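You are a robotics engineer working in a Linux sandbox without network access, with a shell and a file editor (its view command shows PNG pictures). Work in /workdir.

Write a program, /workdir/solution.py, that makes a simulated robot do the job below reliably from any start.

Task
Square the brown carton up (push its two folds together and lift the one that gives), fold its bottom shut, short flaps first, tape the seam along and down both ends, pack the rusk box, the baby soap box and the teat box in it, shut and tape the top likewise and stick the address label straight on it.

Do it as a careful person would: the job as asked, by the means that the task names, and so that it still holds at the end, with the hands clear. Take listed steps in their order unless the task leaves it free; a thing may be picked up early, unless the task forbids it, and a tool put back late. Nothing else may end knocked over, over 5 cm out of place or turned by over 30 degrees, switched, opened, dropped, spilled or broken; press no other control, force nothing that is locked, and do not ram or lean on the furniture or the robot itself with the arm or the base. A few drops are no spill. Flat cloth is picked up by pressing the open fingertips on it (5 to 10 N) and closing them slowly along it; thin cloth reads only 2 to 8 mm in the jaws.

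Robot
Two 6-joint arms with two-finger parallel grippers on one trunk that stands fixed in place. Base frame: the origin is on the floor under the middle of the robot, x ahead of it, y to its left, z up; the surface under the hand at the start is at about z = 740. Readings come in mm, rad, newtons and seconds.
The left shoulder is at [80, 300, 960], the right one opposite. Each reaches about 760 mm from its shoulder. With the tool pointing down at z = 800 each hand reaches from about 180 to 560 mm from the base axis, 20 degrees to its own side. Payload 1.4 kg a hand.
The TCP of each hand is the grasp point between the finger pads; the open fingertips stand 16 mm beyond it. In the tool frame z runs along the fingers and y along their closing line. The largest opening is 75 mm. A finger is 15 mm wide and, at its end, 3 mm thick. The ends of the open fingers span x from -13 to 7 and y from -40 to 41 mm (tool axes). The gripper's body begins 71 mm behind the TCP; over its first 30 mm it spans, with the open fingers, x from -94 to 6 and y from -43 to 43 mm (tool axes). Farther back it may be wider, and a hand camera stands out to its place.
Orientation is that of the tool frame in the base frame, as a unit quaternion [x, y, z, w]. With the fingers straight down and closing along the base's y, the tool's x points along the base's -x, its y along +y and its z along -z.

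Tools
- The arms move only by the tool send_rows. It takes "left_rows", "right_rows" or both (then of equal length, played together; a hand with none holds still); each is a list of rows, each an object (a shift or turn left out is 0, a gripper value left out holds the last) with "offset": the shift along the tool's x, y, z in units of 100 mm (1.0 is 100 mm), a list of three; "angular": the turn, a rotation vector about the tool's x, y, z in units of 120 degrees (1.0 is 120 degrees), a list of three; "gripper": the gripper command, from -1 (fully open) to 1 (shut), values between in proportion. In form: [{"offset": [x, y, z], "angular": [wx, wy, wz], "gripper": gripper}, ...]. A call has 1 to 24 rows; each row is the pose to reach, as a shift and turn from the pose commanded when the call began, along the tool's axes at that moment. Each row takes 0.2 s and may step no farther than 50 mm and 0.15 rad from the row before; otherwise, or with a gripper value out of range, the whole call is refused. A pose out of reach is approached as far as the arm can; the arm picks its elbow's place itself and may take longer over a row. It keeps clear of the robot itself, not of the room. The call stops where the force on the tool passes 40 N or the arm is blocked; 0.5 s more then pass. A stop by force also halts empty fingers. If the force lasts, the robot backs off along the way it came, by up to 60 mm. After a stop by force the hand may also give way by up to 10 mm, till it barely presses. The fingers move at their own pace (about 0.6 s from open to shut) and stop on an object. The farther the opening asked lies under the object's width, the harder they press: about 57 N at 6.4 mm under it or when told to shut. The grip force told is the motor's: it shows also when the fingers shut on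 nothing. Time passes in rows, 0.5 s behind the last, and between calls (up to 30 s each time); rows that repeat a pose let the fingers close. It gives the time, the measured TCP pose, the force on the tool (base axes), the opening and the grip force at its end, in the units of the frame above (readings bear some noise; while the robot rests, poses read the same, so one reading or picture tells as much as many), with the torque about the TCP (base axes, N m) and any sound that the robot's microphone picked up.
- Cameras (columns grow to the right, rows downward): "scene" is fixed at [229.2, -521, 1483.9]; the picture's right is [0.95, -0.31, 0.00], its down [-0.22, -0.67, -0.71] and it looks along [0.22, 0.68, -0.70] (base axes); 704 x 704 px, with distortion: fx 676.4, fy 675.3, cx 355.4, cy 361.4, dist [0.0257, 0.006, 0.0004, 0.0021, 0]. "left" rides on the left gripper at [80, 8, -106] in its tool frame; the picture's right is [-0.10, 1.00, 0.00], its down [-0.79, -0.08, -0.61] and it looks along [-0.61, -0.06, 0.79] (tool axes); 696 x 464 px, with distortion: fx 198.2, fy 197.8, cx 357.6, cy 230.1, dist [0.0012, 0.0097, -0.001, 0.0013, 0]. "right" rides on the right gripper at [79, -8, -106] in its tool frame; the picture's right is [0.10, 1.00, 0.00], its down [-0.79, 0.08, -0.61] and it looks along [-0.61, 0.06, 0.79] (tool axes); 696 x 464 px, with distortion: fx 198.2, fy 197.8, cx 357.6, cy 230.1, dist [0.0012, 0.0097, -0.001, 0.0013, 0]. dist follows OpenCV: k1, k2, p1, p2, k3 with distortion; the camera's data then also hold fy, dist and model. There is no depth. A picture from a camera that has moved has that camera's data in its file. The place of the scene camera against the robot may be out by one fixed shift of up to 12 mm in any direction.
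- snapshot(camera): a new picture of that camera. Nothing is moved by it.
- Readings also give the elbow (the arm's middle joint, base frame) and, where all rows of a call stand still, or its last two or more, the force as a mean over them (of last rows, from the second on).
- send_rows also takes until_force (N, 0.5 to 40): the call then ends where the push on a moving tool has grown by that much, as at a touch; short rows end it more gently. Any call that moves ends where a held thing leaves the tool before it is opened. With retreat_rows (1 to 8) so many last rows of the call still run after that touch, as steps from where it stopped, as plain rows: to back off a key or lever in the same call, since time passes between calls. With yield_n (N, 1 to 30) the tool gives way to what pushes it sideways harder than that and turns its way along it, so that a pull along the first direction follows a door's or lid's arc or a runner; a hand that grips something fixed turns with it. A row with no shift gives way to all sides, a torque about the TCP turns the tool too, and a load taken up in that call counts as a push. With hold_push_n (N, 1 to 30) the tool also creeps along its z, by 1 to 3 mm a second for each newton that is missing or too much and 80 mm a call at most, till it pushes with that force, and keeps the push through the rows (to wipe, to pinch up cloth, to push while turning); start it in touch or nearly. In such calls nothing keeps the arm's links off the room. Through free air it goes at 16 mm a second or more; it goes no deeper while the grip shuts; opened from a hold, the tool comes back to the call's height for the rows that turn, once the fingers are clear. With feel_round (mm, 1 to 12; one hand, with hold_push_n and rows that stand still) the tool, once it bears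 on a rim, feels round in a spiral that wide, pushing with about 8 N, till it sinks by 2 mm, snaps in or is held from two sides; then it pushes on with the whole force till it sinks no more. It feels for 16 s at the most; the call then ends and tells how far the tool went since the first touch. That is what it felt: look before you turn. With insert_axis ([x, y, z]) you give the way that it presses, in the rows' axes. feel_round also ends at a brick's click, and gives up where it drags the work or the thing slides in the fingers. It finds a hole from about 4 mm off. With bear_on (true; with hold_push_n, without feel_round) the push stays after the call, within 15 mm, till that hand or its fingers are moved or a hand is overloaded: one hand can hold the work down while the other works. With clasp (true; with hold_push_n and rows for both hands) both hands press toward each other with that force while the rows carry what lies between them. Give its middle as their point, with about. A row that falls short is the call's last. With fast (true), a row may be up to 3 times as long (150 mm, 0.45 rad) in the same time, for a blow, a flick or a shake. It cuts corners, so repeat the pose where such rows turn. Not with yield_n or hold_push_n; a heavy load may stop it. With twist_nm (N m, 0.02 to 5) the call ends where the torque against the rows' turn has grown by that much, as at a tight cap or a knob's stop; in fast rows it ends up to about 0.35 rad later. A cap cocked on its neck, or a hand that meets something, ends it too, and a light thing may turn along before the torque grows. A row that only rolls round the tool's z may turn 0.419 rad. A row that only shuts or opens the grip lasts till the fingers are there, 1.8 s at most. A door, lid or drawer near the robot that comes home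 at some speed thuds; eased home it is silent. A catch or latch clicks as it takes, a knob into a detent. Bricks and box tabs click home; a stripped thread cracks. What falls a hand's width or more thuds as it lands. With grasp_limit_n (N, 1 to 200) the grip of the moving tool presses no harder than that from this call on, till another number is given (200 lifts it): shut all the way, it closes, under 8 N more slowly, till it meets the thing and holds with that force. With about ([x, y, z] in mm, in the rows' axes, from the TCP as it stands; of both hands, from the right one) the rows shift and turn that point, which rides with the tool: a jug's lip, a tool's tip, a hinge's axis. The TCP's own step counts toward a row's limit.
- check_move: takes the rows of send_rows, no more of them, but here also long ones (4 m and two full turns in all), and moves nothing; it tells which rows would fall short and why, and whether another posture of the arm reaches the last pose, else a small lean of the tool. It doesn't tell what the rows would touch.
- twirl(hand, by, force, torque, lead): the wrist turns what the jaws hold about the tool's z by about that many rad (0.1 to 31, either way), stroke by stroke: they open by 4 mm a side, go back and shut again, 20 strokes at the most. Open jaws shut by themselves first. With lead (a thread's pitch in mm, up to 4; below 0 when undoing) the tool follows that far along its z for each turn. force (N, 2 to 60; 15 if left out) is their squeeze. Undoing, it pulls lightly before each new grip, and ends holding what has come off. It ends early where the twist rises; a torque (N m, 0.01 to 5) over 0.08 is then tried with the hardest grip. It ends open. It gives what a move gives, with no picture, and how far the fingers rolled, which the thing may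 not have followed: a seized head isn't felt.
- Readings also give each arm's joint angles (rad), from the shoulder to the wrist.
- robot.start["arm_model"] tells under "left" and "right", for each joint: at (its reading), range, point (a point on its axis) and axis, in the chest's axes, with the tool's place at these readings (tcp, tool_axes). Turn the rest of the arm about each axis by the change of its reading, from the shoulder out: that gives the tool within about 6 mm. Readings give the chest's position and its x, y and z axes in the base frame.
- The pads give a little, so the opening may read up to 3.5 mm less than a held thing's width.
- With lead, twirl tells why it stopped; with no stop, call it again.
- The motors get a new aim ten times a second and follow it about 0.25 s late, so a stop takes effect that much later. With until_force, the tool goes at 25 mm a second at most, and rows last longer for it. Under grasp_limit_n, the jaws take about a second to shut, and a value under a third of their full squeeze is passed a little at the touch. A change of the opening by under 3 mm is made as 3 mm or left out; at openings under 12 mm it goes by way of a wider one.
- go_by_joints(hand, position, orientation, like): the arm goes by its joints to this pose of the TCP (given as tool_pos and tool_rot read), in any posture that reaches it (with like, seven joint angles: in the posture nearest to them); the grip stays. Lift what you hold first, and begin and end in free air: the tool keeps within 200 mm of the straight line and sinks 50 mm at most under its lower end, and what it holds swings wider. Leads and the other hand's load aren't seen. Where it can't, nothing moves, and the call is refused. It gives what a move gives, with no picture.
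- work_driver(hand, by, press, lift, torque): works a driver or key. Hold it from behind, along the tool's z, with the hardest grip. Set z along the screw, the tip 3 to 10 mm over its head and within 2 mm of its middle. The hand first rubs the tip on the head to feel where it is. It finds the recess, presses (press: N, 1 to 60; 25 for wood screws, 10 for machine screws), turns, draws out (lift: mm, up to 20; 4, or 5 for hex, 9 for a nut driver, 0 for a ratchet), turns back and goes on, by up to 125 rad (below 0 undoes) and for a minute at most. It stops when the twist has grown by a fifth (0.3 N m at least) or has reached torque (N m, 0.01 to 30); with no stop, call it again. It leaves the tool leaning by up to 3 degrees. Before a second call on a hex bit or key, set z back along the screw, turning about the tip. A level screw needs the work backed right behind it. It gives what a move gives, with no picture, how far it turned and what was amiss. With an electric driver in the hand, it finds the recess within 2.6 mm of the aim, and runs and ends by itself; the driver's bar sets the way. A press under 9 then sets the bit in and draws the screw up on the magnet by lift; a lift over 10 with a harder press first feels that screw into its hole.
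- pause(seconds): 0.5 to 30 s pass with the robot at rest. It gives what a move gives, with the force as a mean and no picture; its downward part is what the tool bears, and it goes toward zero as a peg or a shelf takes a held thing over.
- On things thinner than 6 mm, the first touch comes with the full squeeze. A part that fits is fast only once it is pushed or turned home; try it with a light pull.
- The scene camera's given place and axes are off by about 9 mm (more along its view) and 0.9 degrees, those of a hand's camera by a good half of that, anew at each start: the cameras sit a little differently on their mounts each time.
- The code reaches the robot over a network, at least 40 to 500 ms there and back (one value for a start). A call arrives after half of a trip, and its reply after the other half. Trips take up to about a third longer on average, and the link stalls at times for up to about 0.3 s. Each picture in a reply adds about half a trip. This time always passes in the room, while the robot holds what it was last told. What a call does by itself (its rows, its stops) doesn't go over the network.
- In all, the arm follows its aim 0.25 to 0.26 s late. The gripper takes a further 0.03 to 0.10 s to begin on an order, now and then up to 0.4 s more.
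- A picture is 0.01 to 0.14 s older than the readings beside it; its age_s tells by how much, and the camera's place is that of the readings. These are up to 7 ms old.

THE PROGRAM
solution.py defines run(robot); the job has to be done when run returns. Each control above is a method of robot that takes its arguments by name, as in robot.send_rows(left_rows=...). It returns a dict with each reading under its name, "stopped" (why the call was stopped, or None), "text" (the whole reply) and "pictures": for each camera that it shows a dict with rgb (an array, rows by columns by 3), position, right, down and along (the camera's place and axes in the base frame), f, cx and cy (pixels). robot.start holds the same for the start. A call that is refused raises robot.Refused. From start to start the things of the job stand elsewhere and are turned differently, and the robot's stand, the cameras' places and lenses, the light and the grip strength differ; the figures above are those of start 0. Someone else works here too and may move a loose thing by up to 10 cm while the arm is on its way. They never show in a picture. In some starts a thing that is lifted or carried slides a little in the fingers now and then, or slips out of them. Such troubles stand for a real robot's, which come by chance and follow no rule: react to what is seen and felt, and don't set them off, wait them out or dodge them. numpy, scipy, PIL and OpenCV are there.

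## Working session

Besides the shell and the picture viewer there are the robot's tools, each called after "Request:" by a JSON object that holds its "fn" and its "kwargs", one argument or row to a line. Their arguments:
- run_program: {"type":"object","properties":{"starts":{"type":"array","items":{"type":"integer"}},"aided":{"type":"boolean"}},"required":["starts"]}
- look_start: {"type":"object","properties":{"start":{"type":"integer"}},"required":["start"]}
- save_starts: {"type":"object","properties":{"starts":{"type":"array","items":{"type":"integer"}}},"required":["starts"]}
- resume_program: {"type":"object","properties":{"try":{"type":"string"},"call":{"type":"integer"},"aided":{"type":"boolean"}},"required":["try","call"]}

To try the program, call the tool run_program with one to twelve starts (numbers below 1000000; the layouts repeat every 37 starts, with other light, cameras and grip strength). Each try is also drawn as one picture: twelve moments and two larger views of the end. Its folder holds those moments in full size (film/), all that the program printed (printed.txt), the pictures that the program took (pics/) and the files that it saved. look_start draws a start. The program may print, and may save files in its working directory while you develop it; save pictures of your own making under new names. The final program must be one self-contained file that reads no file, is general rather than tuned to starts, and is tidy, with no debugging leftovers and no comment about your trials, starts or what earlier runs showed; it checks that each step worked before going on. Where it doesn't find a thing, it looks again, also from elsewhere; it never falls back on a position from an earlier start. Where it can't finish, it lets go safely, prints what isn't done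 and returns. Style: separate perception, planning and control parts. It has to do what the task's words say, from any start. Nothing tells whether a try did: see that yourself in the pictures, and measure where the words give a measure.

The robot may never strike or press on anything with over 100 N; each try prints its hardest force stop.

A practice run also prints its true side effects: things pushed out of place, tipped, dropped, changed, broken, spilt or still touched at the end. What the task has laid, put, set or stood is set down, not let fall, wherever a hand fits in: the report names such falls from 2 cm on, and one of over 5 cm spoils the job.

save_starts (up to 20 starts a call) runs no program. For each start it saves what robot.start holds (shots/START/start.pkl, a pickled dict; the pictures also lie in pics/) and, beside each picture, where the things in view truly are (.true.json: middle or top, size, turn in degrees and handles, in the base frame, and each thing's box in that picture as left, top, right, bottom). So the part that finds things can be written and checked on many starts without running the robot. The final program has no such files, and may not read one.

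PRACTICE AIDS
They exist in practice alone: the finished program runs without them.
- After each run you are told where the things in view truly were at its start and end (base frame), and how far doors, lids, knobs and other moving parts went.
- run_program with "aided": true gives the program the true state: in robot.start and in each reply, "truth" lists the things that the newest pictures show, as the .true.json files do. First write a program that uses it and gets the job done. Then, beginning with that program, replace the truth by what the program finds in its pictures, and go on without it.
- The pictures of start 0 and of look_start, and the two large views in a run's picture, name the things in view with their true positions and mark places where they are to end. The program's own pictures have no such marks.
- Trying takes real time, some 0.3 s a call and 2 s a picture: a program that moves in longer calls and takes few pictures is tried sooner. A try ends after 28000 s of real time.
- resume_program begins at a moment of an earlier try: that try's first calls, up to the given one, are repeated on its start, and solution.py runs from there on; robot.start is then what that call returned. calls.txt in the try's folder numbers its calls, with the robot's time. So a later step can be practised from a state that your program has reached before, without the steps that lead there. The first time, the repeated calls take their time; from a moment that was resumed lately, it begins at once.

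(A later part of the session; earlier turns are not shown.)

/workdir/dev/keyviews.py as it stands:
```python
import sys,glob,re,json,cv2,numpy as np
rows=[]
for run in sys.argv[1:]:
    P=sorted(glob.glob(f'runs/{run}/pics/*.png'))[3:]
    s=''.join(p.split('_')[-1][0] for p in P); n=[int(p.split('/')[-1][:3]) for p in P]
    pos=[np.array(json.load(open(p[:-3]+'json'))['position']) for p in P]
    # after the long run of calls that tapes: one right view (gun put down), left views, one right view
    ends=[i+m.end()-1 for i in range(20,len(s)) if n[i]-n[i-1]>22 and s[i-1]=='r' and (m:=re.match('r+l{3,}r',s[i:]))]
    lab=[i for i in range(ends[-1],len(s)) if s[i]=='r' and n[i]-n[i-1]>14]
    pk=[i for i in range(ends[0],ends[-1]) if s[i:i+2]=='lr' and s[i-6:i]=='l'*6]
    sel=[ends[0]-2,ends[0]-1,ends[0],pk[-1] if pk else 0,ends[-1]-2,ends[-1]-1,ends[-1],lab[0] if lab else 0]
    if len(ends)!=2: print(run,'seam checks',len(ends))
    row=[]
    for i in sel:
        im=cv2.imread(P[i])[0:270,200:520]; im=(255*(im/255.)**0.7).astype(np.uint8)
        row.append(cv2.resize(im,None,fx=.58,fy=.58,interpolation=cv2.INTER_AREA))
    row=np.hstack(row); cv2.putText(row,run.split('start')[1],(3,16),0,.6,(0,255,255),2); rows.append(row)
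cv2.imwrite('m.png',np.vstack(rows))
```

Request:
{"fn": "run_program", "kwargs": {
  "starts": [191062,486782,541847,482078,693864,955348,493869,335024,694432,683921]
}}

```text
start 191062: the program ran to its end; ended at 908 s after 494 calls; force stops 0; side effects: none; picture: runs/146_start191062/film.png
truly, at the start (base frame, mm): brown carton middle [486.0, -45.0, 742.0], turned -90.0 degrees; rusk box middle [380.0, 176.0, 760.0], turned -93.0 degrees; brown carton inside top [441.0, -45.0, 818.0], turned -90.0 degrees; baby soap box middle [495.0, 173.0, 756.0], turned -86.0 degrees; teat box middle [456.0, 312.0, 760.0], turned 61.0 degrees; address label middle [620.0, 190.0, 815.0], turned -90.0 degrees; brown carton front bottom flap middle [397.0, -45.0, 742.0], turned to 0.0 degrees (shut 90.0, open 0.0); brown carton left bottom flap middle [401.0, -10.0, 748.0], turned to 0.0 degrees (shut 90.0, open 0.0); brown carton back bottom flap middle [397.0, -195.0, 751.0], turned to 0.0 degrees (shut 90.0, open 0.0); brown carton right bottom flap middle [401.0, -230.0, 744.0], turned to -0.0 degrees (shut 90.0, open 0.0); brown carton left wall middle [486.0, -10.0, 748.0], turned to 2.0 degrees (shut 90.0, open 0.0); brown carton back wall middle [486.0, -195.0, 751.0], turned to 178.0 degrees (shut 90.0, open 0.0); brown carton right wall middle [486.0, -230.0, 744.0], turned to 2.0 degrees (shut 90.0, open 0.0); brown carton left top flap middle [571.0, -10.0, 748.0], turned to 0.0 degrees (shut 90.0, open 0.0); brown carton front top flap middle [575.0, -45.0, 742.0], turned to 0.0 degrees (shut 90.0, open 0.0); label feeder middle [646.0, 190.0, 777.0], turned -90.0 degrees
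truly, at the end (base frame, mm): brown carton middle [411.0, -128.0, 792.0], turned 132.0 degrees; address label middle [445.0, -93.0, 845.0], turned -138.0 degrees; blue tape gun middle [551.0, -478.0, 769.0], turned 3.0 degrees; brown carton front top flap middle [439.0, -102.0, 843.0], turned to 90.3 degrees (shut 90.0, open 0.0); brown carton left top flap middle [516.0, -131.0, 839.0], turned to 90.0 degrees (shut 90.0, open 0.0); brown carton left wall middle [542.0, -159.0, 792.0], turned to 89.4 degrees (shut 90.0, open 0.0); brown carton front bottom flap middle [439.0, -102.0, 742.0], turned to 90.0 degrees (shut 90.0, open 0.0); brown carton back top flap middle [496.0, -50.0, 843.0], turned to 90.3 degrees (shut 90.0, open 0.0); brown carton right top flap middle [419.0, -21.0, 839.0], turned to 90.0 degrees (shut 90.0, open 0.0); brown carton right wall middle [393.0, 7.0, 792.0], turned to 89.4 degrees (shut 90.0, open 0.0); label feeder middle [646.0, 190.0, 777.0], turned -90.0 degrees; brown carton back wall middle [524.0, -24.0, 792.0], turned to 90.6 degrees (shut 90.0, open 0.0)
truly, parts that move: brown carton front bottom flap turns from 90 (shut) to 0 (open) degrees: 0 at the start, -0.5 to 90.3 on the way, 90 at the end; brown carton left bottom flap turns from 90 (shut) to 0 (open) degrees: 0 at the start, -9.2 to 159.9 on the way, 89.7 at the end; brown carton back bottom flap turns from 90 (shut) to 0 (open) degrees: 0 at the start, -1.6 to 90.3 on the way, 90 at the end; brown carton right bottom flap turns from 90 (shut) to 0 (open) degrees: -0 at the start, -0 to 90 on the way, 89.7 at the end; brown carton left wall turns from 90 (shut) to 0 (open) degrees: 2 at the start, 2 to 135 on the way, 89.4 at the end; brown carton back wall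 turns from 90 (shut) to 0 (open) degrees: 178 at the start, 45 to 178 on the way, 90.6 at the end; brown carton right wall turns from 90 (shut) to 0 (open) degrees: 2 at the start, 2 to 135 on the way, 89.4 at the end; brown carton left top flap turns from 90 (shut) to 0 (open) degrees: 0 at the start, -0.3 to 93.9 on the way, 90 at the end
The carton is packed, taped and labelled.

start 486782: the program ran to its end; ended at 953 s after 508 calls; force stops 0; side effects: none; picture: runs/146_start486782/film.png
truly, at the start (base frame, mm): brown carton middle [481.0, -77.0, 742.0], turned -88.0 degrees; rusk box middle [391.0, 176.0, 760.0], turned -92.0 degrees; brown carton inside top [437.0, -78.0, 818.0], turned -88.0 degrees; baby soap box middle [491.0, 170.0, 756.0], turned -90.0 degrees; teat box middle [443.0, 322.0, 760.0], turned 154.0 degrees; address label middle [620.0, 190.0, 815.0], turned -90.0 degrees; brown carton front bottom flap middle [392.0, -80.0, 742.0], turned to 0.0 degrees (shut 90.0, open 0.0); brown carton left bottom flap middle [395.0, -45.0, 748.0], turned to 0.0 degrees (shut 90.0, open 0.0); brown carton back bottom flap middle [398.0, -230.0, 751.0], turned to 0.0 degrees (shut 90.0, open 0.0); brown carton left wall middle [480.0, -42.0, 748.0], turned to 2.0 degrees (shut 90.0, open 0.0); brown carton right bottom flap middle [403.0, -265.0, 744.0], turned to -0.0 degrees (shut 90.0, open 0.0); brown carton back wall middle [486.0, -227.0, 751.0], turned to 178.0 degrees (shut 90.0, open 0.0); brown carton right wall middle [488.0, -262.0, 744.0], turned to 2.0 degrees (shut 90.0, open 0.0); brown carton left top flap middle [565.0, -39.0, 748.0], turned to 0.0 degrees (shut 90.0, open 0.0); brown carton front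 top flap middle [570.0, -74.0, 742.0], turned to 0.0 degrees (shut 90.0, open 0.0); label feeder middle [646.0, 190.0, 777.0], turned -90.0 degrees
truly, at the end (base frame, mm): brown carton middle [412.0, -125.0, 792.0], turned 132.0 degrees; address label middle [447.0, -92.0, 845.0], turned -138.0 degrees; blue tape gun middle [536.0, -484.0, 769.0], turned 14.0 degrees; brown carton front top flap middle [440.0, -99.0, 843.0], turned to 90.2 degrees (shut 90.0, open 0.0); brown carton left top flap middle [517.0, -127.0, 839.0], turned to 89.9 degrees (shut 90.0, open 0.0); brown carton left wall middle [543.0, -155.0, 792.0], turned to 89.4 degrees (shut 90.0, open 0.0); brown carton front bottom flap middle [440.0, -99.0, 742.0], turned to 90.0 degrees (shut 90.0, open 0.0); brown carton back top flap middle [496.0, -46.0, 843.0], turned to 90.2 degrees (shut 90.0, open 0.0); brown carton right wall middle [393.0, 10.0, 792.0], turned to 89.4 degrees (shut 90.0, open 0.0); brown carton right top flap middle [419.0, -18.0, 839.0], turned to 89.9 degrees (shut 90.0, open 0.0); cooktop dial middle [70.0, 609.0, 887.0], turned to 210.0 degrees (shut 210.0, open 0.0); label feeder middle [646.0, 190.0, 777.0], turned -90.0 degrees; brown carton back wall middle [524.0, -20.0, 792.0], turned to 90.6 degrees (shut 90.0, open 0.0)
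truly, parts that move: brown carton front bottom flap turns from 90 (shut) to 0 (open) degrees: 0 at the start, -1.2 to 90.3 on the way, 90 at the end; brown carton left bottom flap turns from 90 (shut) to 0 (open) degrees: 0 at the start, -9.5 to 159.9 on the way, 89.7 at the end; brown carton back bottom flap turns from 90 (shut) to 0 (open) degrees: 0 at the start, -1.4 to 90.3 on the way, 90 at the end; brown carton left wall turns from 90 (shut) to 0 (open) degrees: 2 at the start, 2 to 135 on the way, 89.4 at the end; brown carton right bottom flap turns from 90 (shut) to 0 (open) degrees: -0 at the start, -0 to 91.1 on the way, 89.7 at the end; brown carton back wall turns from 90 (shut) to 0 (open) degrees: 178 at the start, 45 to 178 on the way, 90.6 at the end; brown carton right wall turns from 90 (shut) to 0 (open) degrees: 2 at the start, 2 to 135 on the way, 89.4 at the end; brown carton left top flap turns from 90 (shut) to 0 (open) degrees: 0 at the start, -0.4 to 91 on the way, 89.9 at the end
The carton is packed, taped and labelled.

start 541847: the program ran to its end; ended at 1051 s after 496 calls; force stops 0; side effects: none; picture: runs/146_start541847/film.png
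truly, at the start (base frame, mm): brown carton middle [478.0, -12.0, 742.0], turned -89.0 degrees; rusk box middle [396.0, 220.0, 760.0], turned -90.0 degrees; brown carton inside top [433.0, -12.0, 818.0], turned -89.0 degrees; baby soap box middle [491.0, 220.0, 756.0], turned -90.0 degrees; teat box middle [463.0, 378.0, 760.0], turned -105.0 degrees; address label middle [620.0, 240.0, 815.0], turned -90.0 degrees; brown carton left bottom flap middle [393.0, 23.0, 748.0], turned to 0.0 degrees (shut 90.0, open 0.0); brown carton front bottom flap middle [389.0, -13.0, 742.0], turned to 0.0 degrees (shut 90.0, open 0.0); brown carton back bottom flap middle [391.0, -162.0, 751.0], turned to 0.0 degrees (shut 90.0, open 0.0); brown carton left wall middle [478.0, 24.0, 748.0], turned to 2.0 degrees (shut 90.0, open 0.0); brown carton right bottom flap middle [395.0, -197.0, 744.0], turned to -0.0 degrees (shut 90.0, open 0.0); brown carton back wall middle [480.0, -161.0, 751.0], turned to 178.0 degrees (shut 90.0, open 0.0); brown carton right wall middle [480.0, -197.0, 744.0], turned to 2.0 degrees (shut 90.0, open 0.0); label feeder middle [646.0, 240.0, 777.0], turned -90.0 degrees; brown carton left top flap middle [563.0, 25.0, 748.0], turned to 0.0 degrees (shut 90.0, open 0.0); brown carton front top flap middle [567.0, -11.0, 742.0], turned to 0.0 degrees (shut 90.0, open 0.0)
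truly, at the end (base frame, mm): brown carton middle [425.0, -129.0, 792.0], turned 134.0 degrees; address label middle [458.0, -92.0, 845.0], turned -136.0 degrees; blue tape gun middle [545.0, -412.0, 769.0], turned -2.0 degrees; brown carton front top flap middle [452.0, -103.0, 843.0], turned to 90.3 degrees (shut 90.0, open 0.0); brown carton left top flap middle [530.0, -129.0, 839.0], turned to 89.9 degrees (shut 90.0, open 0.0); brown carton left wall middle [557.0, -156.0, 792.0], turned to 89.0 degrees (shut 90.0, open 0.0); brown carton front bottom flap middle [452.0, -103.0, 742.0], turned to 90.0 degrees (shut 90.0, open 0.0); brown carton back top flap middle [506.0, -47.0, 843.0], turned to 90.2 degrees (shut 90.0, open 0.0); brown carton right top flap middle [429.0, -21.0, 839.0], turned to 90.0 degrees (shut 90.0, open 0.0); brown carton right wall middle [402.0, 6.0, 792.0], turned to 89.0 degrees (shut 90.0, open 0.0); label feeder middle [646.0, 240.0, 777.0], turned -90.0 degrees; brown carton back wall middle [534.0, -21.0, 792.0], turned to 91.0 degrees (shut 90.0, open 0.0); cooktop dial middle [69.0, 659.0, 887.0], turned to 210.0 degrees (shut 210.0, open 0.0)
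truly, parts that move: brown carton left bottom flap turns from 90 (shut) to 0 (open) degrees: 0 at the start, -9.3 to 160.1 on the way, 89.7 at the end; brown carton front bottom flap turns from 90 (shut) to 0 (open) degrees: 0 at the start, -1.4 to 90.3 on the way, 90 at the end; brown carton back bottom flap turns from 90 (shut) to 0 (open) degrees: 0 at the start, -1.4 to 90.3 on the way, 90 at the end; brown carton left wall turns from 90 (shut) to 0 (open) degrees: 2 at the start, 2 to 135 on the way, 89 at the end; brown carton right bottom flap turns from 90 (shut) to 0 (open) degrees: -0 at the start, -1.1 to 93.3 on the way, 89.7 at the end; brown carton back wall turns from 90 (shut) to 0 (open) degrees: 178 at the start, 45 to 178 on the way, 91 at the end; brown carton right wall turns from 90 (shut) to 0 (open) degrees: 2 at the start, 2 to 135 on the way, 89 at the end; brown carton left top flap turns from 90 (shut) to 0 (open) degrees: 0 at the start, -0.8 to 92.2 on the way, 89.9 at the end
The carton is packed, taped and labelled.

start 482078: the program ran to its end; ended at 905 s after 503 calls; force stops 0; side effects: none; picture: runs/146_start482078/film.png
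truly, at the start (base frame, mm): brown carton middle [486.0, 5.0, 742.0], turned -90.0 degrees; rusk box middle [393.0, 224.0, 760.0], turned -94.0 degrees; brown carton inside top [441.0, 5.0, 818.0], turned -90.0 degrees; baby soap box middle [494.0, 225.0, 756.0], turned -89.0 degrees; teat box middle [443.0, 340.0, 760.0], turned -170.0 degrees; address label middle [620.0, 240.0, 815.0], turned -90.0 degrees; cooktop dial middle [70.0, 659.0, 887.0], turned to 210.0 degrees (shut 210.0, open 0.0); brown carton back bottom flap middle [397.0, -145.0, 751.0], turned to 0.0 degrees (shut 90.0, open 0.0); brown carton front bottom flap middle [397.0, 5.0, 742.0], turned to 0.0 degrees (shut 90.0, open 0.0); brown carton left bottom flap middle [401.0, 40.0, 748.0], turned to 0.0 degrees (shut 90.0, open 0.0); brown carton right bottom flap middle [401.0, -180.0, 744.0], turned to -0.0 degrees (shut 90.0, open 0.0); brown carton back wall middle [486.0, -145.0, 751.0], turned to 178.0 degrees (shut 90.0, open 0.0); brown carton left wall middle [486.0, 40.0, 748.0], turned to 2.0 degrees (shut 90.0, open 0.0); brown carton right wall middle [486.0, -180.0, 744.0], turned to 2.0 degrees (shut 90.0, open 0.0); electric cooktop middle [-10.0, 835.0, 882.0], turned 0.0 degrees; brown carton left top flap middle [571.0, 40.0, 748.0], turned to 0.0 degrees (shut 90.0, open 0.0)
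truly, at the end (base frame, mm): brown carton middle [413.0, -127.0, 792.0], turned 132.0 degrees; address label middle [449.0, -99.0, 845.0], turned -140.0 degrees; blue tape gun middle [533.0, -415.0, 769.0], turned 11.0 degrees; brown carton front top flap middle [441.0, -102.0, 843.0], turned to 90.3 degrees (shut 90.0, open 0.0); brown carton left top flap middle [519.0, -131.0, 839.0], turned to 90.0 degrees (shut 90.0, open 0.0); brown carton left wall middle [545.0, -159.0, 792.0], turned to 90.1 degrees (shut 90.0, open 0.0); brown carton front bottom flap middle [441.0, -102.0, 742.0], turned to 90.0 degrees (shut 90.0, open 0.0); brown carton back top flap middle [499.0, -50.0, 843.0], turned to 90.3 degrees (shut 90.0, open 0.0); brown carton right wall middle [396.0, 7.0, 792.0], turned to 90.1 degrees (shut 90.0, open 0.0); brown carton right top flap middle [421.0, -21.0, 839.0], turned to 90.0 degrees (shut 90.0, open 0.0); label feeder middle [646.0, 240.0, 777.0], turned -90.0 degrees; brown carton back wall middle [528.0, -25.0, 792.0], turned to 89.9 degrees (shut 90.0, open 0.0); cooktop dial middle [70.0, 659.0, 887.0], turned to 210.0 degrees (shut 210.0, open 0.0)
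truly, parts that move: cooktop dial turns from 210 (shut) to 0 (open) degrees: 210 at the start, 210 to 210 on the way, 210 at the end; brown carton back bottom flap turns from 90 (shut) to 0 (open) degrees: 0 at the start, -1.3 to 90.3 on the way, 90 at the end; brown carton front bottom flap turns from 90 (shut) to 0 (open) degrees: 0 at the start, -1.5 to 90.3 on the way, 90 at the end; brown carton left bottom flap turns from 90 (shut) to 0 (open) degrees: 0 at the start, -8.6 to 158.8 on the way, 89.7 at the end; brown carton right bottom flap turns from 90 (shut) to 0 (open) degrees: -0 at the start, -0 to 90.3 on the way, 89.7 at the end; brown carton back wall turns from 90 (shut) to 0 (open) degrees: 178 at the start, 45 to 178 on the way, 89.9 at the end; brown carton left wall turns from 90 (shut) to 0 (open) degrees: 2 at the start, 2 to 135 on the way, 90.1 at the end; brown carton right wall turns from 90 (shut) to 0 (open) degrees: 2 at the start, 2 to 135 on the way, 90.1 at the end
The carton is packed, taped and labelled.

start 693864: the program ran to its end; ended at 959 s after 498 calls; force stops 0; side effects: none; picture: runs/146_start693864/film.png
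truly, at the start (base frame, mm): brown carton middle [430.0, -79.0, 742.0], turned -91.0 degrees; rusk box middle [347.0, 172.0, 760.0], turned -90.0 degrees; brown carton inside top [385.0, -78.0, 818.0], turned -91.0 degrees; baby soap box middle [446.0, 173.0, 756.0], turned -89.0 degrees; teat box middle [410.0, 361.0, 760.0], turned 100.0 degrees; address label middle [570.0, 190.0, 815.0], turned -90.0 degrees; brown carton left bottom flap middle [346.0, -42.0, 748.0], turned to 0.0 degrees (shut 90.0, open 0.0); brown carton front bottom flap middle [341.0, -78.0, 742.0], turned to 0.0 degrees (shut 90.0, open 0.0); brown carton left wall middle [430.0, -44.0, 748.0], turned to 2.0 degrees (shut 90.0, open 0.0); brown carton back bottom flap middle [339.0, -227.0, 751.0], turned to 0.0 degrees (shut 90.0, open 0.0); brown carton right bottom flap middle [342.0, -263.0, 744.0], turned to -0.0 degrees (shut 90.0, open 0.0); brown carton back wall middle [427.0, -229.0, 751.0], turned to 178.0 degrees (shut 90.0, open 0.0); brown carton left top flap middle [515.0, -45.0, 748.0], turned to 0.0 degrees (shut 90.0, open 0.0); brown carton front top flap middle [519.0, -80.0, 742.0], turned to 0.0 degrees (shut 90.0, open 0.0); brown carton right wall middle [427.0, -264.0, 744.0], turned to 2.0 degrees (shut 90.0, open 0.0); brown carton back top flap middle [516.0, -230.0, 751.0], turned to 0.0 degrees (shut 90.0, open 0.0)
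truly, at the end (base frame, mm): brown carton middle [412.0, -129.0, 792.0], turned 132.0 degrees; address label middle [447.0, -98.0, 845.0], turned -138.0 degrees; blue tape gun middle [463.0, -486.0, 769.0], turned -2.0 degrees; brown carton front top flap middle [440.0, -103.0, 843.0], turned to 90.3 degrees (shut 90.0, open 0.0); brown carton left top flap middle [518.0, -132.0, 839.0], turned to 89.9 degrees (shut 90.0, open 0.0); brown carton left wall middle [544.0, -161.0, 792.0], turned to 89.8 degrees (shut 90.0, open 0.0); brown carton front bottom flap middle [440.0, -103.0, 742.0], turned to 90.0 degrees (shut 90.0, open 0.0); label feeder middle [596.0, 190.0, 777.0], turned -90.0 degrees; brown carton back top flap middle [498.0, -51.0, 843.0], turned to 90.2 degrees (shut 90.0, open 0.0); brown carton right wall middle [394.0, 6.0, 792.0], turned to 89.8 degrees (shut 90.0, open 0.0); brown carton right top flap middle [420.0, -23.0, 839.0], turned to 90.0 degrees (shut 90.0, open 0.0); brown carton back wall middle [526.0, -26.0, 792.0], turned to 90.2 degrees (shut 90.0, open 0.0)
truly, parts that move: brown carton left bottom flap turns from 90 (shut) to 0 (open) degrees: 0 at the start, -9.1 to 158.9 on the way, 89.7 at the end; brown carton front bottom flap turns from 90 (shut) to 0 (open) degrees: 0 at the start, -1.5 to 90.3 on the way, 90 at the end; brown carton left wall turns from 90 (shut) to 0 (open) degrees: 2 at the start, 2 to 135 on the way, 89.8 at the end; brown carton back bottom flap turns from 90 (shut) to 0 (open) degrees: 0 at the start, -1.4 to 90.3 on the way, 90 at the end; brown carton right bottom flap turns from 90 (shut) to 0 (open) degrees: -0 at the start, -0 to 97.8 on the way, 89.7 at the end; brown carton back wall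 turns from 90 (shut) to 0 (open) degrees: 178 at the start, 45 to 178 on the way, 90.2 at the end; brown carton left top flap turns from 90 (shut) to 0 (open) degrees: 0 at the start, -1.2 to 94.3 on the way, 89.9 at the end; brown carton front top flap turns from 90 (shut) to 0 (open) degrees: 0 at the start, -2.3 to 90.3 on the way, 90.3 at the end
The carton is packed, taped and labelled.

start 955348: the program ran to its end; ended at 1091 s after 504 calls; force stops 0; side effects: none; picture: runs/146_start955348/film.png
truly, at the start (base frame, mm): rusk box middle [376.0, 222.0, 760.0], turned -92.0 degrees; brown carton inside top [441.0, 5.0, 818.0], turned -90.0 degrees; baby soap box middle [491.0, 220.0, 756.0], turned -90.0 degrees; teat box middle [463.0, 399.0, 760.0], turned -86.0 degrees; address label middle [620.0, 240.0, 815.0], turned -90.0 degrees; brown carton front bottom flap middle [397.0, 5.0, 742.0], turned to 0.0 degrees (shut 90.0, open 0.0); brown carton left bottom flap middle [401.0, 40.0, 748.0], turned to 0.0 degrees (shut 90.0, open 0.0); brown carton back bottom flap middle [397.0, -145.0, 751.0], turned to 0.0 degrees (shut 90.0, open 0.0); brown carton right bottom flap middle [401.0, -180.0, 744.0], turned to -0.0 degrees (shut 90.0, open 0.0); brown carton left wall middle [486.0, 40.0, 748.0], turned to 2.0 degrees (shut 90.0, open 0.0); brown carton back wall middle [486.0, -145.0, 751.0], turned to 178.0 degrees (shut 90.0, open 0.0); brown carton right wall middle [486.0, -180.0, 744.0], turned to 2.0 degrees (shut 90.0, open 0.0); brown carton left top flap middle [571.0, 40.0, 748.0], turned to 0.0 degrees (shut 90.0, open 0.0); brown carton front top flap middle [575.0, 5.0, 742.0], turned to 0.0 degrees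 (shut 90.0, open 0.0); brown carton back top flap middle [575.0, -145.0, 751.0], turned to 0.0 degrees (shut 90.0, open 0.0); label feeder middle [646.0, 240.0, 777.0], turned -90.0 degrees
truly, at the end (base frame, mm): brown carton middle [413.0, -127.0, 792.0], turned 132.0 degrees; address label middle [447.0, -98.0, 845.0], turned -138.0 degrees; blue tape gun middle [538.0, -430.0, 769.0], turned -4.0 degrees; brown carton front top flap middle [442.0, -101.0, 843.0], turned to 90.3 degrees (shut 90.0, open 0.0); brown carton left top flap middle [518.0, -130.0, 839.0], turned to 89.9 degrees (shut 90.0, open 0.0); brown carton left wall middle [544.0, -158.0, 792.0], turned to 89.0 degrees (shut 90.0, open 0.0); brown carton front bottom flap middle [442.0, -101.0, 742.0], turned to 90.0 degrees (shut 90.0, open 0.0); brown carton back top flap middle [497.0, -48.0, 843.0], turned to 90.2 degrees (shut 90.0, open 0.0); brown carton right wall middle [395.0, 9.0, 792.0], turned to 89.0 degrees (shut 90.0, open 0.0); brown carton right top flap middle [421.0, -20.0, 839.0], turned to 89.9 degrees (shut 90.0, open 0.0); label feeder middle [646.0, 240.0, 777.0], turned -90.0 degrees; brown carton back wall middle [526.0, -22.0, 792.0], turned to 91.0 degrees (shut 90.0, open 0.0); cooktop dial middle [70.0, 659.0, 887.0], turned to 210.0 degrees (shut 210.0, open 0.0)
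truly, parts that move: brown carton front bottom flap turns from 90 (shut) to 0 (open) degrees: 0 at the start, -1 to 90.3 on the way, 90 at the end; brown carton left bottom flap turns from 90 (shut) to 0 (open) degrees: 0 at the start, -9.2 to 158.8 on the way, 89.7 at the end; brown carton back bottom flap turns from 90 (shut) to 0 (open) degrees: 0 at the start, -1.6 to 90.3 on the way, 90 at the end; brown carton right bottom flap turns from 90 (shut) to 0 (open) degrees: -0 at the start, -0 to 90 on the way, 89.7 at the end; brown carton left wall turns from 90 (shut) to 0 (open) degrees: 2 at the start, 2 to 135 on the way, 89 at the end; brown carton back wall turns from 90 (shut) to 0 (open) degrees: 178 at the start, 45 to 178 on the way, 91 at the end; brown carton right wall turns from 90 (shut) to 0 (open) degrees: 2 at the start, 2 to 135 on the way, 89 at the end; brown carton left top flap turns from 90 (shut) to 0 (open) degrees: 0 at the start, -0.5 to 90.6 on the way, 89.9 at the end
The carton is packed, taped and labelled.

start 493869: the program ran to its end; ended at 523 s after 240 calls; force stops 0; side effects: none; picture: runs/146_start493869/film.png
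truly, at the start (base frame, mm): brown carton middle [384.0, -52.0, 742.0], turned -89.0 degrees; rusk box middle [262.0, 172.0, 760.0], turned -82.0 degrees; brown carton inside top [339.0, -52.0, 818.0], turned -89.0 degrees; baby soap box middle [391.0, 170.0, 756.0], turned -90.0 degrees; teat box middle [399.0, 297.0, 760.0], turned 49.0 degrees; address label middle [520.0, 190.0, 815.0], turned -90.0 degrees; brown carton front bottom flap middle [295.0, -53.0, 742.0], turned to 0.0 degrees (shut 90.0, open 0.0); brown carton left bottom flap middle [299.0, -18.0, 748.0], turned to 0.0 degrees (shut 90.0, open 0.0); brown carton left wall middle [384.0, -17.0, 748.0], turned to 2.0 degrees (shut 90.0, open 0.0); brown carton back bottom flap middle [297.0, -203.0, 751.0], turned to 0.0 degrees (shut 90.0, open 0.0); brown carton back wall middle [386.0, -202.0, 751.0], turned to 178.0 degrees (shut 90.0, open 0.0); brown carton left top flap middle [468.0, -16.0, 748.0], turned to 0.0 degrees (shut 90.0, open 0.0); brown carton front top flap middle [473.0, -51.0, 742.0], turned to 0.0 degrees (shut 90.0, open 0.0); brown carton right bottom flap middle [301.0, -238.0, 744.0], turned to -0.0 degrees (shut 90.0, open 0.0); brown carton right wall middle [386.0, -237.0, 744.0], turned to 2.0 degrees (shut 90.0, open 0.0); brown carton back top flap middle [475.0, -201.0, 751.0], turned to 0.0 degrees (shut 90.0, open 0.0)
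truly, at the end (base frame, mm): brown carton middle [321.0, 20.0, 866.0], turned -85.0 degrees; rusk box middle [262.0, 172.0, 760.0], turned -82.0 degrees; baby soap box middle [392.0, 203.0, 756.0], turned -86.0 degrees; teat box middle [399.0, 297.0, 760.0], turned 49.0 degrees; address label middle [520.0, 190.0, 815.0], turned -90.0 degrees; blue tape gun middle [394.0, -447.0, 769.0], turned -95.0 degrees; brown carton left wall middle [388.0, 136.0, 866.0], turned to 88.4 degrees (shut 90.0, open 0.0); brown carton left bottom flap middle [391.0, 98.0, 914.0], turned to 88.3 degrees (shut 90.0, open 0.0); brown carton left top flap middle [388.0, 136.0, 782.0], turned to 0.9 degrees (shut 90.0, open 0.0); brown carton right wall middle [409.0, -87.0, 866.0], turned to 88.4 degrees (shut 90.0, open 0.0); brown carton front bottom flap middle [352.0, 22.0, 940.0], turned to 52.7 degrees (shut 90.0, open 0.0); label feeder middle [546.0, 190.0, 777.0], turned -90.0 degrees; brown carton back bottom flap middle [445.0, 27.0, 941.0], turned to 52.1 degrees (shut 90.0, open 0.0); brown carton right top flap middle [408.0, -87.0, 782.0], turned to -0.0 degrees (shut 90.0, open 0.0); brown carton right bottom flap middle [406.0, -49.0, 914.0], turned to 88.2 degrees (shut 90.0, open 0.0); brown carton back wall middle [475.0, 30.0, 866.0], turned to 91.6 degrees (shut 90.0, open 0.0)
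truly, parts that move: brown carton front bottom flap turns from 90 (shut) to 0 (open) degrees: 0 at the start, -0.3 to 90.3 on the way, 52.7 at the end; brown carton left bottom flap turns from 90 (shut) to 0 (open) degrees: 0 at the start, -8.5 to 157.1 on the way, 88.3 at the end; brown carton left wall turns from 90 (shut) to 0 (open) degrees: 2 at the start, 2 to 135 on the way, 88.4 at the end; brown carton back bottom flap turns from 90 (shut) to 0 (open) degrees: 0 at the start, -1.4 to 90.3 on the way, 52.1 at the end; brown carton back wall turns from 90 (shut) to 0 (open) degrees: 178 at the start, 45 to 178 on the way, 91.6 at the end; brown carton left top flap turns from 90 (shut) to 0 (open) degrees: 0 at the start, 0 to 0.9 on the way, 0.9 at the end; brown carton front top flap turns from 90 (shut) to 0 (open) degrees: 0 at the start, -1.4 to 1.6 on the way, 1.3 at the end; brown carton right bottom flap turns from 90 (shut) to 0 (open) degrees: -0 at the start, -0 to 90 on the way, 88.2 at the end
Trying to tape the bottom: the tape gun has slid in the jaws
Trying to tape the bottom: the carton is not to be seen
Trying to tape the bottom: the carton is not to be seen
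Trying to tape the bottom: the carton is not to be seen
Not done: tape the bottom, turn the carton over, pack the rusk box, pack the baby soap box, pack the teat box, fold the top, tape the top, take the label, stick the label on, put the tape gun back

start 335024: the program ran to its end; ended at 1030 s after 507 calls; force stops 0; side effects: none; picture: runs/146_start335024/film.png
truly, at the start (base frame, mm): brown carton middle [486.0, -45.0, 742.0], turned -90.0 degrees; rusk box middle [391.0, 170.0, 760.0], turned -90.0 degrees; brown carton inside top [441.0, -45.0, 818.0], turned -90.0 degrees; baby soap box middle [491.0, 170.0, 756.0], turned -90.0 degrees; teat box middle [449.0, 298.0, 760.0], turned -108.0 degrees; address label middle [620.0, 190.0, 815.0], turned -90.0 degrees; brown carton front bottom flap middle [397.0, -45.0, 742.0], turned to 0.0 degrees (shut 90.0, open 0.0); brown carton left bottom flap middle [401.0, -10.0, 748.0], turned to 0.0 degrees (shut 90.0, open 0.0); brown carton back bottom flap middle [397.0, -195.0, 751.0], turned to 0.0 degrees (shut 90.0, open 0.0); brown carton right bottom flap middle [401.0, -230.0, 744.0], turned to -0.0 degrees (shut 90.0, open 0.0); brown carton left wall middle [486.0, -10.0, 748.0], turned to 2.0 degrees (shut 90.0, open 0.0); brown carton back wall middle [486.0, -195.0, 751.0], turned to 178.0 degrees (shut 90.0, open 0.0); label feeder middle [646.0, 190.0, 777.0], turned -90.0 degrees; brown carton right wall middle [486.0, -230.0, 744.0], turned to 2.0 degrees (shut 90.0, open 0.0); brown carton left top flap middle [571.0, -10.0, 748.0], turned to 0.0 degrees (shut 90.0, open 0.0); brown carton front top flap middle [575.0, -45.0, 742.0], turned to 0.0 degrees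 (shut 90.0, open 0.0)
truly, at the end (base frame, mm): brown carton middle [416.0, -131.0, 792.0], turned 133.0 degrees; address label middle [447.0, -96.0, 845.0], turned -137.0 degrees; blue tape gun middle [527.0, -501.0, 769.0], turned 4.0 degrees; brown carton front top flap middle [444.0, -105.0, 843.0], turned to 90.2 degrees (shut 90.0, open 0.0); brown carton left top flap middle [521.0, -133.0, 839.0], turned to 89.9 degrees (shut 90.0, open 0.0); brown carton left wall middle [547.0, -160.0, 792.0], turned to 88.8 degrees (shut 90.0, open 0.0); brown carton front bottom flap middle [444.0, -105.0, 742.0], turned to 90.0 degrees (shut 90.0, open 0.0); brown carton back top flap middle [499.0, -51.0, 843.0], turned to 90.2 degrees (shut 90.0, open 0.0); brown carton right top flap middle [422.0, -23.0, 839.0], turned to 89.9 degrees (shut 90.0, open 0.0); brown carton right wall middle [396.0, 4.0, 792.0], turned to 88.8 degrees (shut 90.0, open 0.0); cooktop dial middle [70.0, 609.0, 887.0], turned to 210.0 degrees (shut 210.0, open 0.0); label feeder middle [646.0, 190.0, 777.0], turned -90.0 degrees; brown carton back wall middle [527.0, -25.0, 792.0], turned to 91.2 degrees (shut 90.0, open 0.0)
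truly, parts that move: brown carton front bottom flap turns from 90 (shut) to 0 (open) degrees: 0 at the start, -0.1 to 90.3 on the way, 90 at the end; brown carton left bottom flap turns from 90 (shut) to 0 (open) degrees: 0 at the start, -9.6 to 160.3 on the way, 89.7 at the end; brown carton back bottom flap turns from 90 (shut) to 0 (open) degrees: 0 at the start, -1.5 to 90.3 on the way, 90 at the end; brown carton right bottom flap turns from 90 (shut) to 0 (open) degrees: -0 at the start, -0 to 92.6 on the way, 89.7 at the end; brown carton left wall turns from 90 (shut) to 0 (open) degrees: 2 at the start, 2 to 135 on the way, 88.8 at the end; brown carton back wall turns from 90 (shut) to 0 (open) degrees: 178 at the start, 45 to 178 on the way, 91.2 at the end; brown carton right wall turns from 90 (shut) to 0 (open) degrees: 2 at the start, 2 to 135 on the way, 88.8 at the end; brown carton left top flap turns from 90 (shut) to 0 (open) degrees: 0 at the start, -0.4 to 93 on the way, 89.9 at the end
The carton is packed, taped and labelled.

start 694432: the program ran to its end; ended at 1225 s after 528 calls; force stops 0; side effects: none; picture: runs/146_start694432/film.png
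truly, at the start (base frame, mm): brown carton middle [436.0, 5.0, 742.0], turned -90.0 degrees; rusk box middle [318.0, 225.0, 760.0], turned -104.0 degrees; brown carton inside top [391.0, 5.0, 818.0], turned -90.0 degrees; baby soap box middle [441.0, 220.0, 756.0], turned -90.0 degrees; teat box middle [392.0, 394.0, 760.0], turned -53.0 degrees; address label middle [570.0, 240.0, 815.0], turned -90.0 degrees; brown carton left bottom flap middle [351.0, 40.0, 748.0], turned to 0.0 degrees (shut 90.0, open 0.0); brown carton front bottom flap middle [347.0, 5.0, 742.0], turned to 0.0 degrees (shut 90.0, open 0.0); brown carton back bottom flap middle [347.0, -145.0, 751.0], turned to 0.0 degrees (shut 90.0, open 0.0); brown carton left wall middle [436.0, 40.0, 748.0], turned to 2.0 degrees (shut 90.0, open 0.0); brown carton right bottom flap middle [351.0, -180.0, 744.0], turned to -0.0 degrees (shut 90.0, open 0.0); brown carton back wall middle [436.0, -145.0, 751.0], turned to 178.0 degrees (shut 90.0, open 0.0); brown carton right wall middle [436.0, -180.0, 744.0], turned to 2.0 degrees (shut 90.0, open 0.0); brown carton left top flap middle [521.0, 40.0, 748.0], turned to 0.0 degrees (shut 90.0, open 0.0); brown carton front top flap middle [525.0, 5.0, 742.0], turned to 0.0 degrees (shut 90.0, open 0.0); brown carton back top flap middle [525.0, -145.0, 751.0], turned to 0.0 degrees (shut 90.0, open 0.0)
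truly, at the end (base frame, mm): brown carton middle [416.0, -129.0, 792.0], turned 132.0 degrees; address label middle [453.0, -92.0, 846.0], turned -138.0 degrees; blue tape gun middle [446.0, -419.0, 769.0], turned 1.0 degrees; brown carton front top flap middle [444.0, -103.0, 843.0], turned to 90.3 degrees (shut 90.0, open 0.0); brown carton left top flap middle [520.0, -131.0, 839.0], turned to 89.9 degrees (shut 90.0, open 0.0); brown carton left wall middle [546.0, -159.0, 792.0], turned to 88.2 degrees (shut 90.0, open 0.0); label feeder middle [596.0, 240.0, 777.0], turned -90.0 degrees; brown carton front bottom flap middle [444.0, -103.0, 742.0], turned to 90.0 degrees (shut 90.0, open 0.0); brown carton back top flap middle [498.0, -48.0, 843.0], turned to 90.2 degrees (shut 90.0, open 0.0); brown carton right wall middle [396.0, 7.0, 792.0], turned to 88.2 degrees (shut 90.0, open 0.0); brown carton right top flap middle [423.0, -20.0, 839.0], turned to 90.0 degrees (shut 90.0, open 0.0); brown carton back wall middle [527.0, -23.0, 792.0], turned to 91.8 degrees (shut 90.0, open 0.0)
truly, parts that move: brown carton left bottom flap turns from 90 (shut) to 0 (open) degrees: 0 at the start, -8.8 to 158.1 on the way, 89.7 at the end; brown carton front bottom flap turns from 90 (shut) to 0 (open) degrees: 0 at the start, -0.9 to 90.3 on the way, 90 at the end; brown carton back bottom flap turns from 90 (shut) to 0 (open) degrees: 0 at the start, -1.5 to 90.3 on the way, 90 at the end; brown carton left wall turns from 90 (shut) to 0 (open) degrees: 2 at the start, 2 to 135 on the way, 88.2 at the end; brown carton right bottom flap turns from 90 (shut) to 0 (open) degrees: -0 at the start, -0.3 to 90 on the way, 89.7 at the end; brown carton back wall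 turns from 90 (shut) to 0 (open) degrees: 178 at the start, 45 to 178 on the way, 91.8 at the end; brown carton right wall turns from 90 (shut) to 0 (open) degrees: 2 at the start, 2 to 135 on the way, 88.2 at the end; brown carton left top flap turns from 90 (shut) to 0 (open) degrees: 0 at the start, -0.9 to 92 on the way, 89.9 at the end
Trying to tape the top: the tape gun has slid in the jaws
The carton is packed, taped and labelled.

start 683921: the program ran to its end; ended at 1005 s after 494 calls; force stops 0; side effects: none; picture: runs/146_start683921/film.png
truly, at the start (base frame, mm): brown carton middle [486.0, -45.0, 742.0], turned -90.0 degrees; rusk box middle [385.0, 176.0, 760.0], turned -86.0 degrees; brown carton inside top [441.0, -45.0, 818.0], turned -90.0 degrees; baby soap box middle [487.0, 170.0, 756.0], turned -90.0 degrees; teat box middle [455.0, 320.0, 760.0], turned -109.0 degrees; address label middle [620.0, 190.0, 815.0], turned -90.0 degrees; brown carton front bottom flap middle [397.0, -45.0, 742.0], turned to 0.0 degrees (shut 90.0, open 0.0); brown carton left bottom flap middle [401.0, -10.0, 748.0], turned to 0.0 degrees (shut 90.0, open 0.0); brown carton back bottom flap middle [397.0, -195.0, 751.0], turned to 0.0 degrees (shut 90.0, open 0.0); brown carton left wall middle [486.0, -10.0, 748.0], turned to 2.0 degrees (shut 90.0, open 0.0); brown carton back wall middle [486.0, -195.0, 751.0], turned to 178.0 degrees (shut 90.0, open 0.0); brown carton left top flap middle [571.0, -10.0, 748.0], turned to 0.0 degrees (shut 90.0, open 0.0); brown carton front top flap middle [575.0, -45.0, 742.0], turned to 0.0 degrees (shut 90.0, open 0.0); brown carton back top flap middle [575.0, -195.0, 751.0], turned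 to 0.0 degrees (shut 90.0, open 0.0); label feeder middle [646.0, 190.0, 777.0], turned -90.0 degrees
truly, at the end (base frame, mm): brown carton middle [412.0, -124.0, 792.0], turned 131.0 degrees; address label middle [445.0, -91.0, 846.0], turned -138.0 degrees; blue tape gun middle [519.0, -491.0, 769.0], turned 1.0 degrees; brown carton front top flap middle [440.0, -99.0, 843.0], turned to 90.3 degrees (shut 90.0, open 0.0); brown carton left top flap middle [517.0, -129.0, 839.0], turned to 89.9 degrees (shut 90.0, open 0.0); brown carton left wall middle [542.0, -157.0, 792.0], turned to 89.0 degrees (shut 90.0, open 0.0); brown carton front bottom flap middle [440.0, -99.0, 742.0], turned to 90.0 degrees (shut 90.0, open 0.0); brown carton back top flap middle [497.0, -46.0, 843.0], turned to 90.2 degrees (shut 90.0, open 0.0); brown carton right wall middle [395.0, 12.0, 792.0], turned to 89.0 degrees (shut 90.0, open 0.0); brown carton right top flap middle [421.0, -17.0, 839.0], turned to 90.0 degrees (shut 90.0, open 0.0); label feeder middle [646.0, 190.0, 777.0], turned -90.0 degrees; brown carton back wall middle [526.0, -21.0, 792.0], turned to 91.0 degrees (shut 90.0, open 0.0)
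truly, parts that move: brown carton front bottom flap turns from 90 (shut) to 0 (open) degrees: 0 at the start, -1.6 to 90.3 on the way, 90 at the end; brown carton left bottom flap turns from 90 (shut) to 0 (open) degrees: 0 at the start, -8.2 to 160 on the way, 89.7 at the end; brown carton back bottom flap turns from 90 (shut) to 0 (open) degrees: 0 at the start, -1.4 to 90.3 on the way, 90 at the end; brown carton left wall turns from 90 (shut) to 0 (open) degrees: 2 at the start, 2 to 135 on the way, 89 at the end; brown carton back wall turns from 90 (shut) to 0 (open) degrees: 178 at the start, 45 to 178 on the way, 91 at the end; brown carton left top flap turns from 90 (shut) to 0 (open) degrees: 0 at the start, -0.9 to 92.5 on the way, 89.9 at the end; brown carton front top flap turns from 90 (shut) to 0 (open) degrees: 0 at the start, -3.1 to 90.3 on the way, 90.3 at the end; brown carton back top flap turns from 90 (shut) to 0 (open) degrees: 0 at the start, -2.4 to 90.3 on the way, 90.2 at the end
The carton is packed, taped and labelled.
```

```bash
cd /workdir && diff solution.py dev/final_v6.py && echo same; wc -l solution.py; ls runs | grep ^146_; python3 dev/keyviews.py $(ls runs | grep ^146_); ls src dev
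```

```text
same
2324 solution.py
146_start191062
146_start335024
146_start482078
146_start486782
146_start493869
146_start541847
146_start683921
146_start693864
146_start694432
146_start955348
dev:
__pycache__
bot.py
build.sh
clasp.sh
claspsum.py
cq.py
dry.py
dry2.py
final.py
final_v1.py
final_v2.py
final_v3.py
final_v4.py
final_v5.py
final_v6.py
gq.py
grips.py
harness.py
inject.py
keyviews.py
kin.py
lab.py
last.sh
lay.py
lib.py
logs.sh
lq.py
mont.py
peek.py
plan.py
see.py
sq.py
src_v3
src_v5
steps.py
sub.py
top.py
touchq.py
tq.py
track.py
var.sh
vis.py
world.py

src:
a_geometry.py
b_arm.py
c_room.py
d_control.py
e_vision.py
f_poses.py
f_zlayout.py
g_job.py
h_run.pyTraceback (most recent call last):
  File "/workdir/dev/keyviews.py", line 9, in <module>
    lab=[i for i in range(ends[-1],len(s)) if s[i]=='r' and n[i]-n[i-1]>14]
                          ~~~~^^^^
IndexError: list index out of range
```

```bash
cd /workdir && cat dev/keyviews.py; python3 dev/keyviews.py $(ls runs | grep ^146_ | grep -v 493869); cat runs/146_start493869/printed.txt | head -60; ls runs/146_start493869 runs/146_start493869/pics | head -120
```

```text
import sys,glob,re,json,cv2,numpy as np
rows=[]
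for run in sys.argv[1:]:
    P=sorted(glob.glob(f'runs/{run}/pics/*.png'))[3:]
    s=''.join(p.split('_')[-1][0] for p in P); n=[int(p.split('/')[-1][:3]) for p in P]
    pos=[np.array(json.load(open(p[:-3]+'json'))['position']) for p in P]
    # after the long run of calls that tapes: one right view (gun put down), left views, one right view
    ends=[i+m.end()-1 for i in range(20,len(s)) if n[i]-n[i-1]>22 and s[i-1]=='r' and (m:=re.match('r+l{3,}r',s[i:]))]
    lab=[i for i in range(ends[-1],len(s)) if s[i]=='r' and n[i]-n[i-1]>14]
    pk=[i for i in range(ends[0],ends[-1]) if s[i:i+2]=='lr' and s[i-6:i]=='l'*6]
    sel=[ends[0]-2,ends[0]-1,ends[0],pk[-1] if pk else 0,ends[-1]-2,ends[-1]-1,ends[-1],lab[0] if lab else 0]
    if len(ends)!=2: print(run,'seam checks',len(ends))
    row=[]
    for i in sel:
        im=cv2.imread(P[i])[0:270,200:520]; im=(255*(im/255.)**0.7).astype(np.uint8)
        row.append(cv2.resize(im,None,fx=.58,fy=.58,interpolation=cv2.INTER_AREA))
    row=np.hstack(row); cv2.putText(row,run.split('start')[1],(3,16),0,.6,(0,255,255),2); rows.append(row)
cv2.imwrite('m.png',np.vstack(rows))
Trying to tape the bottom: the tape gun has slid in the jaws
Trying to tape the bottom: the carton is not to be seen
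Trying to tape the bottom: the carton is not to be seen
Trying to tape the bottom: the carton is not to be seen
Not done: tape the bottom, turn the carton over, pack the rusk box, pack the baby soap box, pack the teat box, fold the top, tape the top, take the label, stick the label on, put the tape gun back
runs/146_start493869:
calls.txt
film
film.png
pics
printed.txt
solution.py

runs/146_start493869/pics:
000_left.json
000_left.png
000_right.json
000_right.png
000_scene.json
000_scene.png
005_left.json
005_left.png
007_left.json
007_left.png
010_left.json
010_left.png
014_right.json
014_right.png
018_right.json
018_right.png
020_right.json
020_right.png
024_right.json
024_right.png
028_right.json
028_right.png
032_right.json
032_right.png
035_right.json
035_right.png
039_right.json
039_right.png
043_left.json
043_left.png
048_left.json
048_left.png
050_left.json
050_left.png
053_left.json
053_left.png
057_left.json
057_left.png
061_right.json
061_right.png
086_left.json
086_left.png
090_left.json
090_left.png
093_left.json
093_left.png
103_right.json
103_right.png
106_right.json
106_right.png
119_right.json
119_right.png
124_right.json
124_right.png
126_right.json
126_right.png
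130_right.json
130_right.png
187_left.json
187_left.png
195_right.json
195_right.png
199_right.json
199_right.png
201_right.json
201_right.png
204_right.json
204_right.png
208_right.json
208_right.png
223_right.json
223_right.png
226_left.json
226_left.png
228_left.json
228_left.png
232_left.json
232_left.png
234_left.json
234_left.png
237_left.json
237_left.png
239_left.json
239_left.png
245_left.json
245_left.png
247_left.json
247_left.png
250_left.json
250_left.png
252_left.json
252_left.png
256_left.json
256_left.png
258_left.json
258_left.png
263_left.json
263_left.png
265_left.json
265_left.png
269_left.json
269_left.png
271_left.json
271_left.png
274_left.json
274_left.png
276_left.json
276_left.png
```

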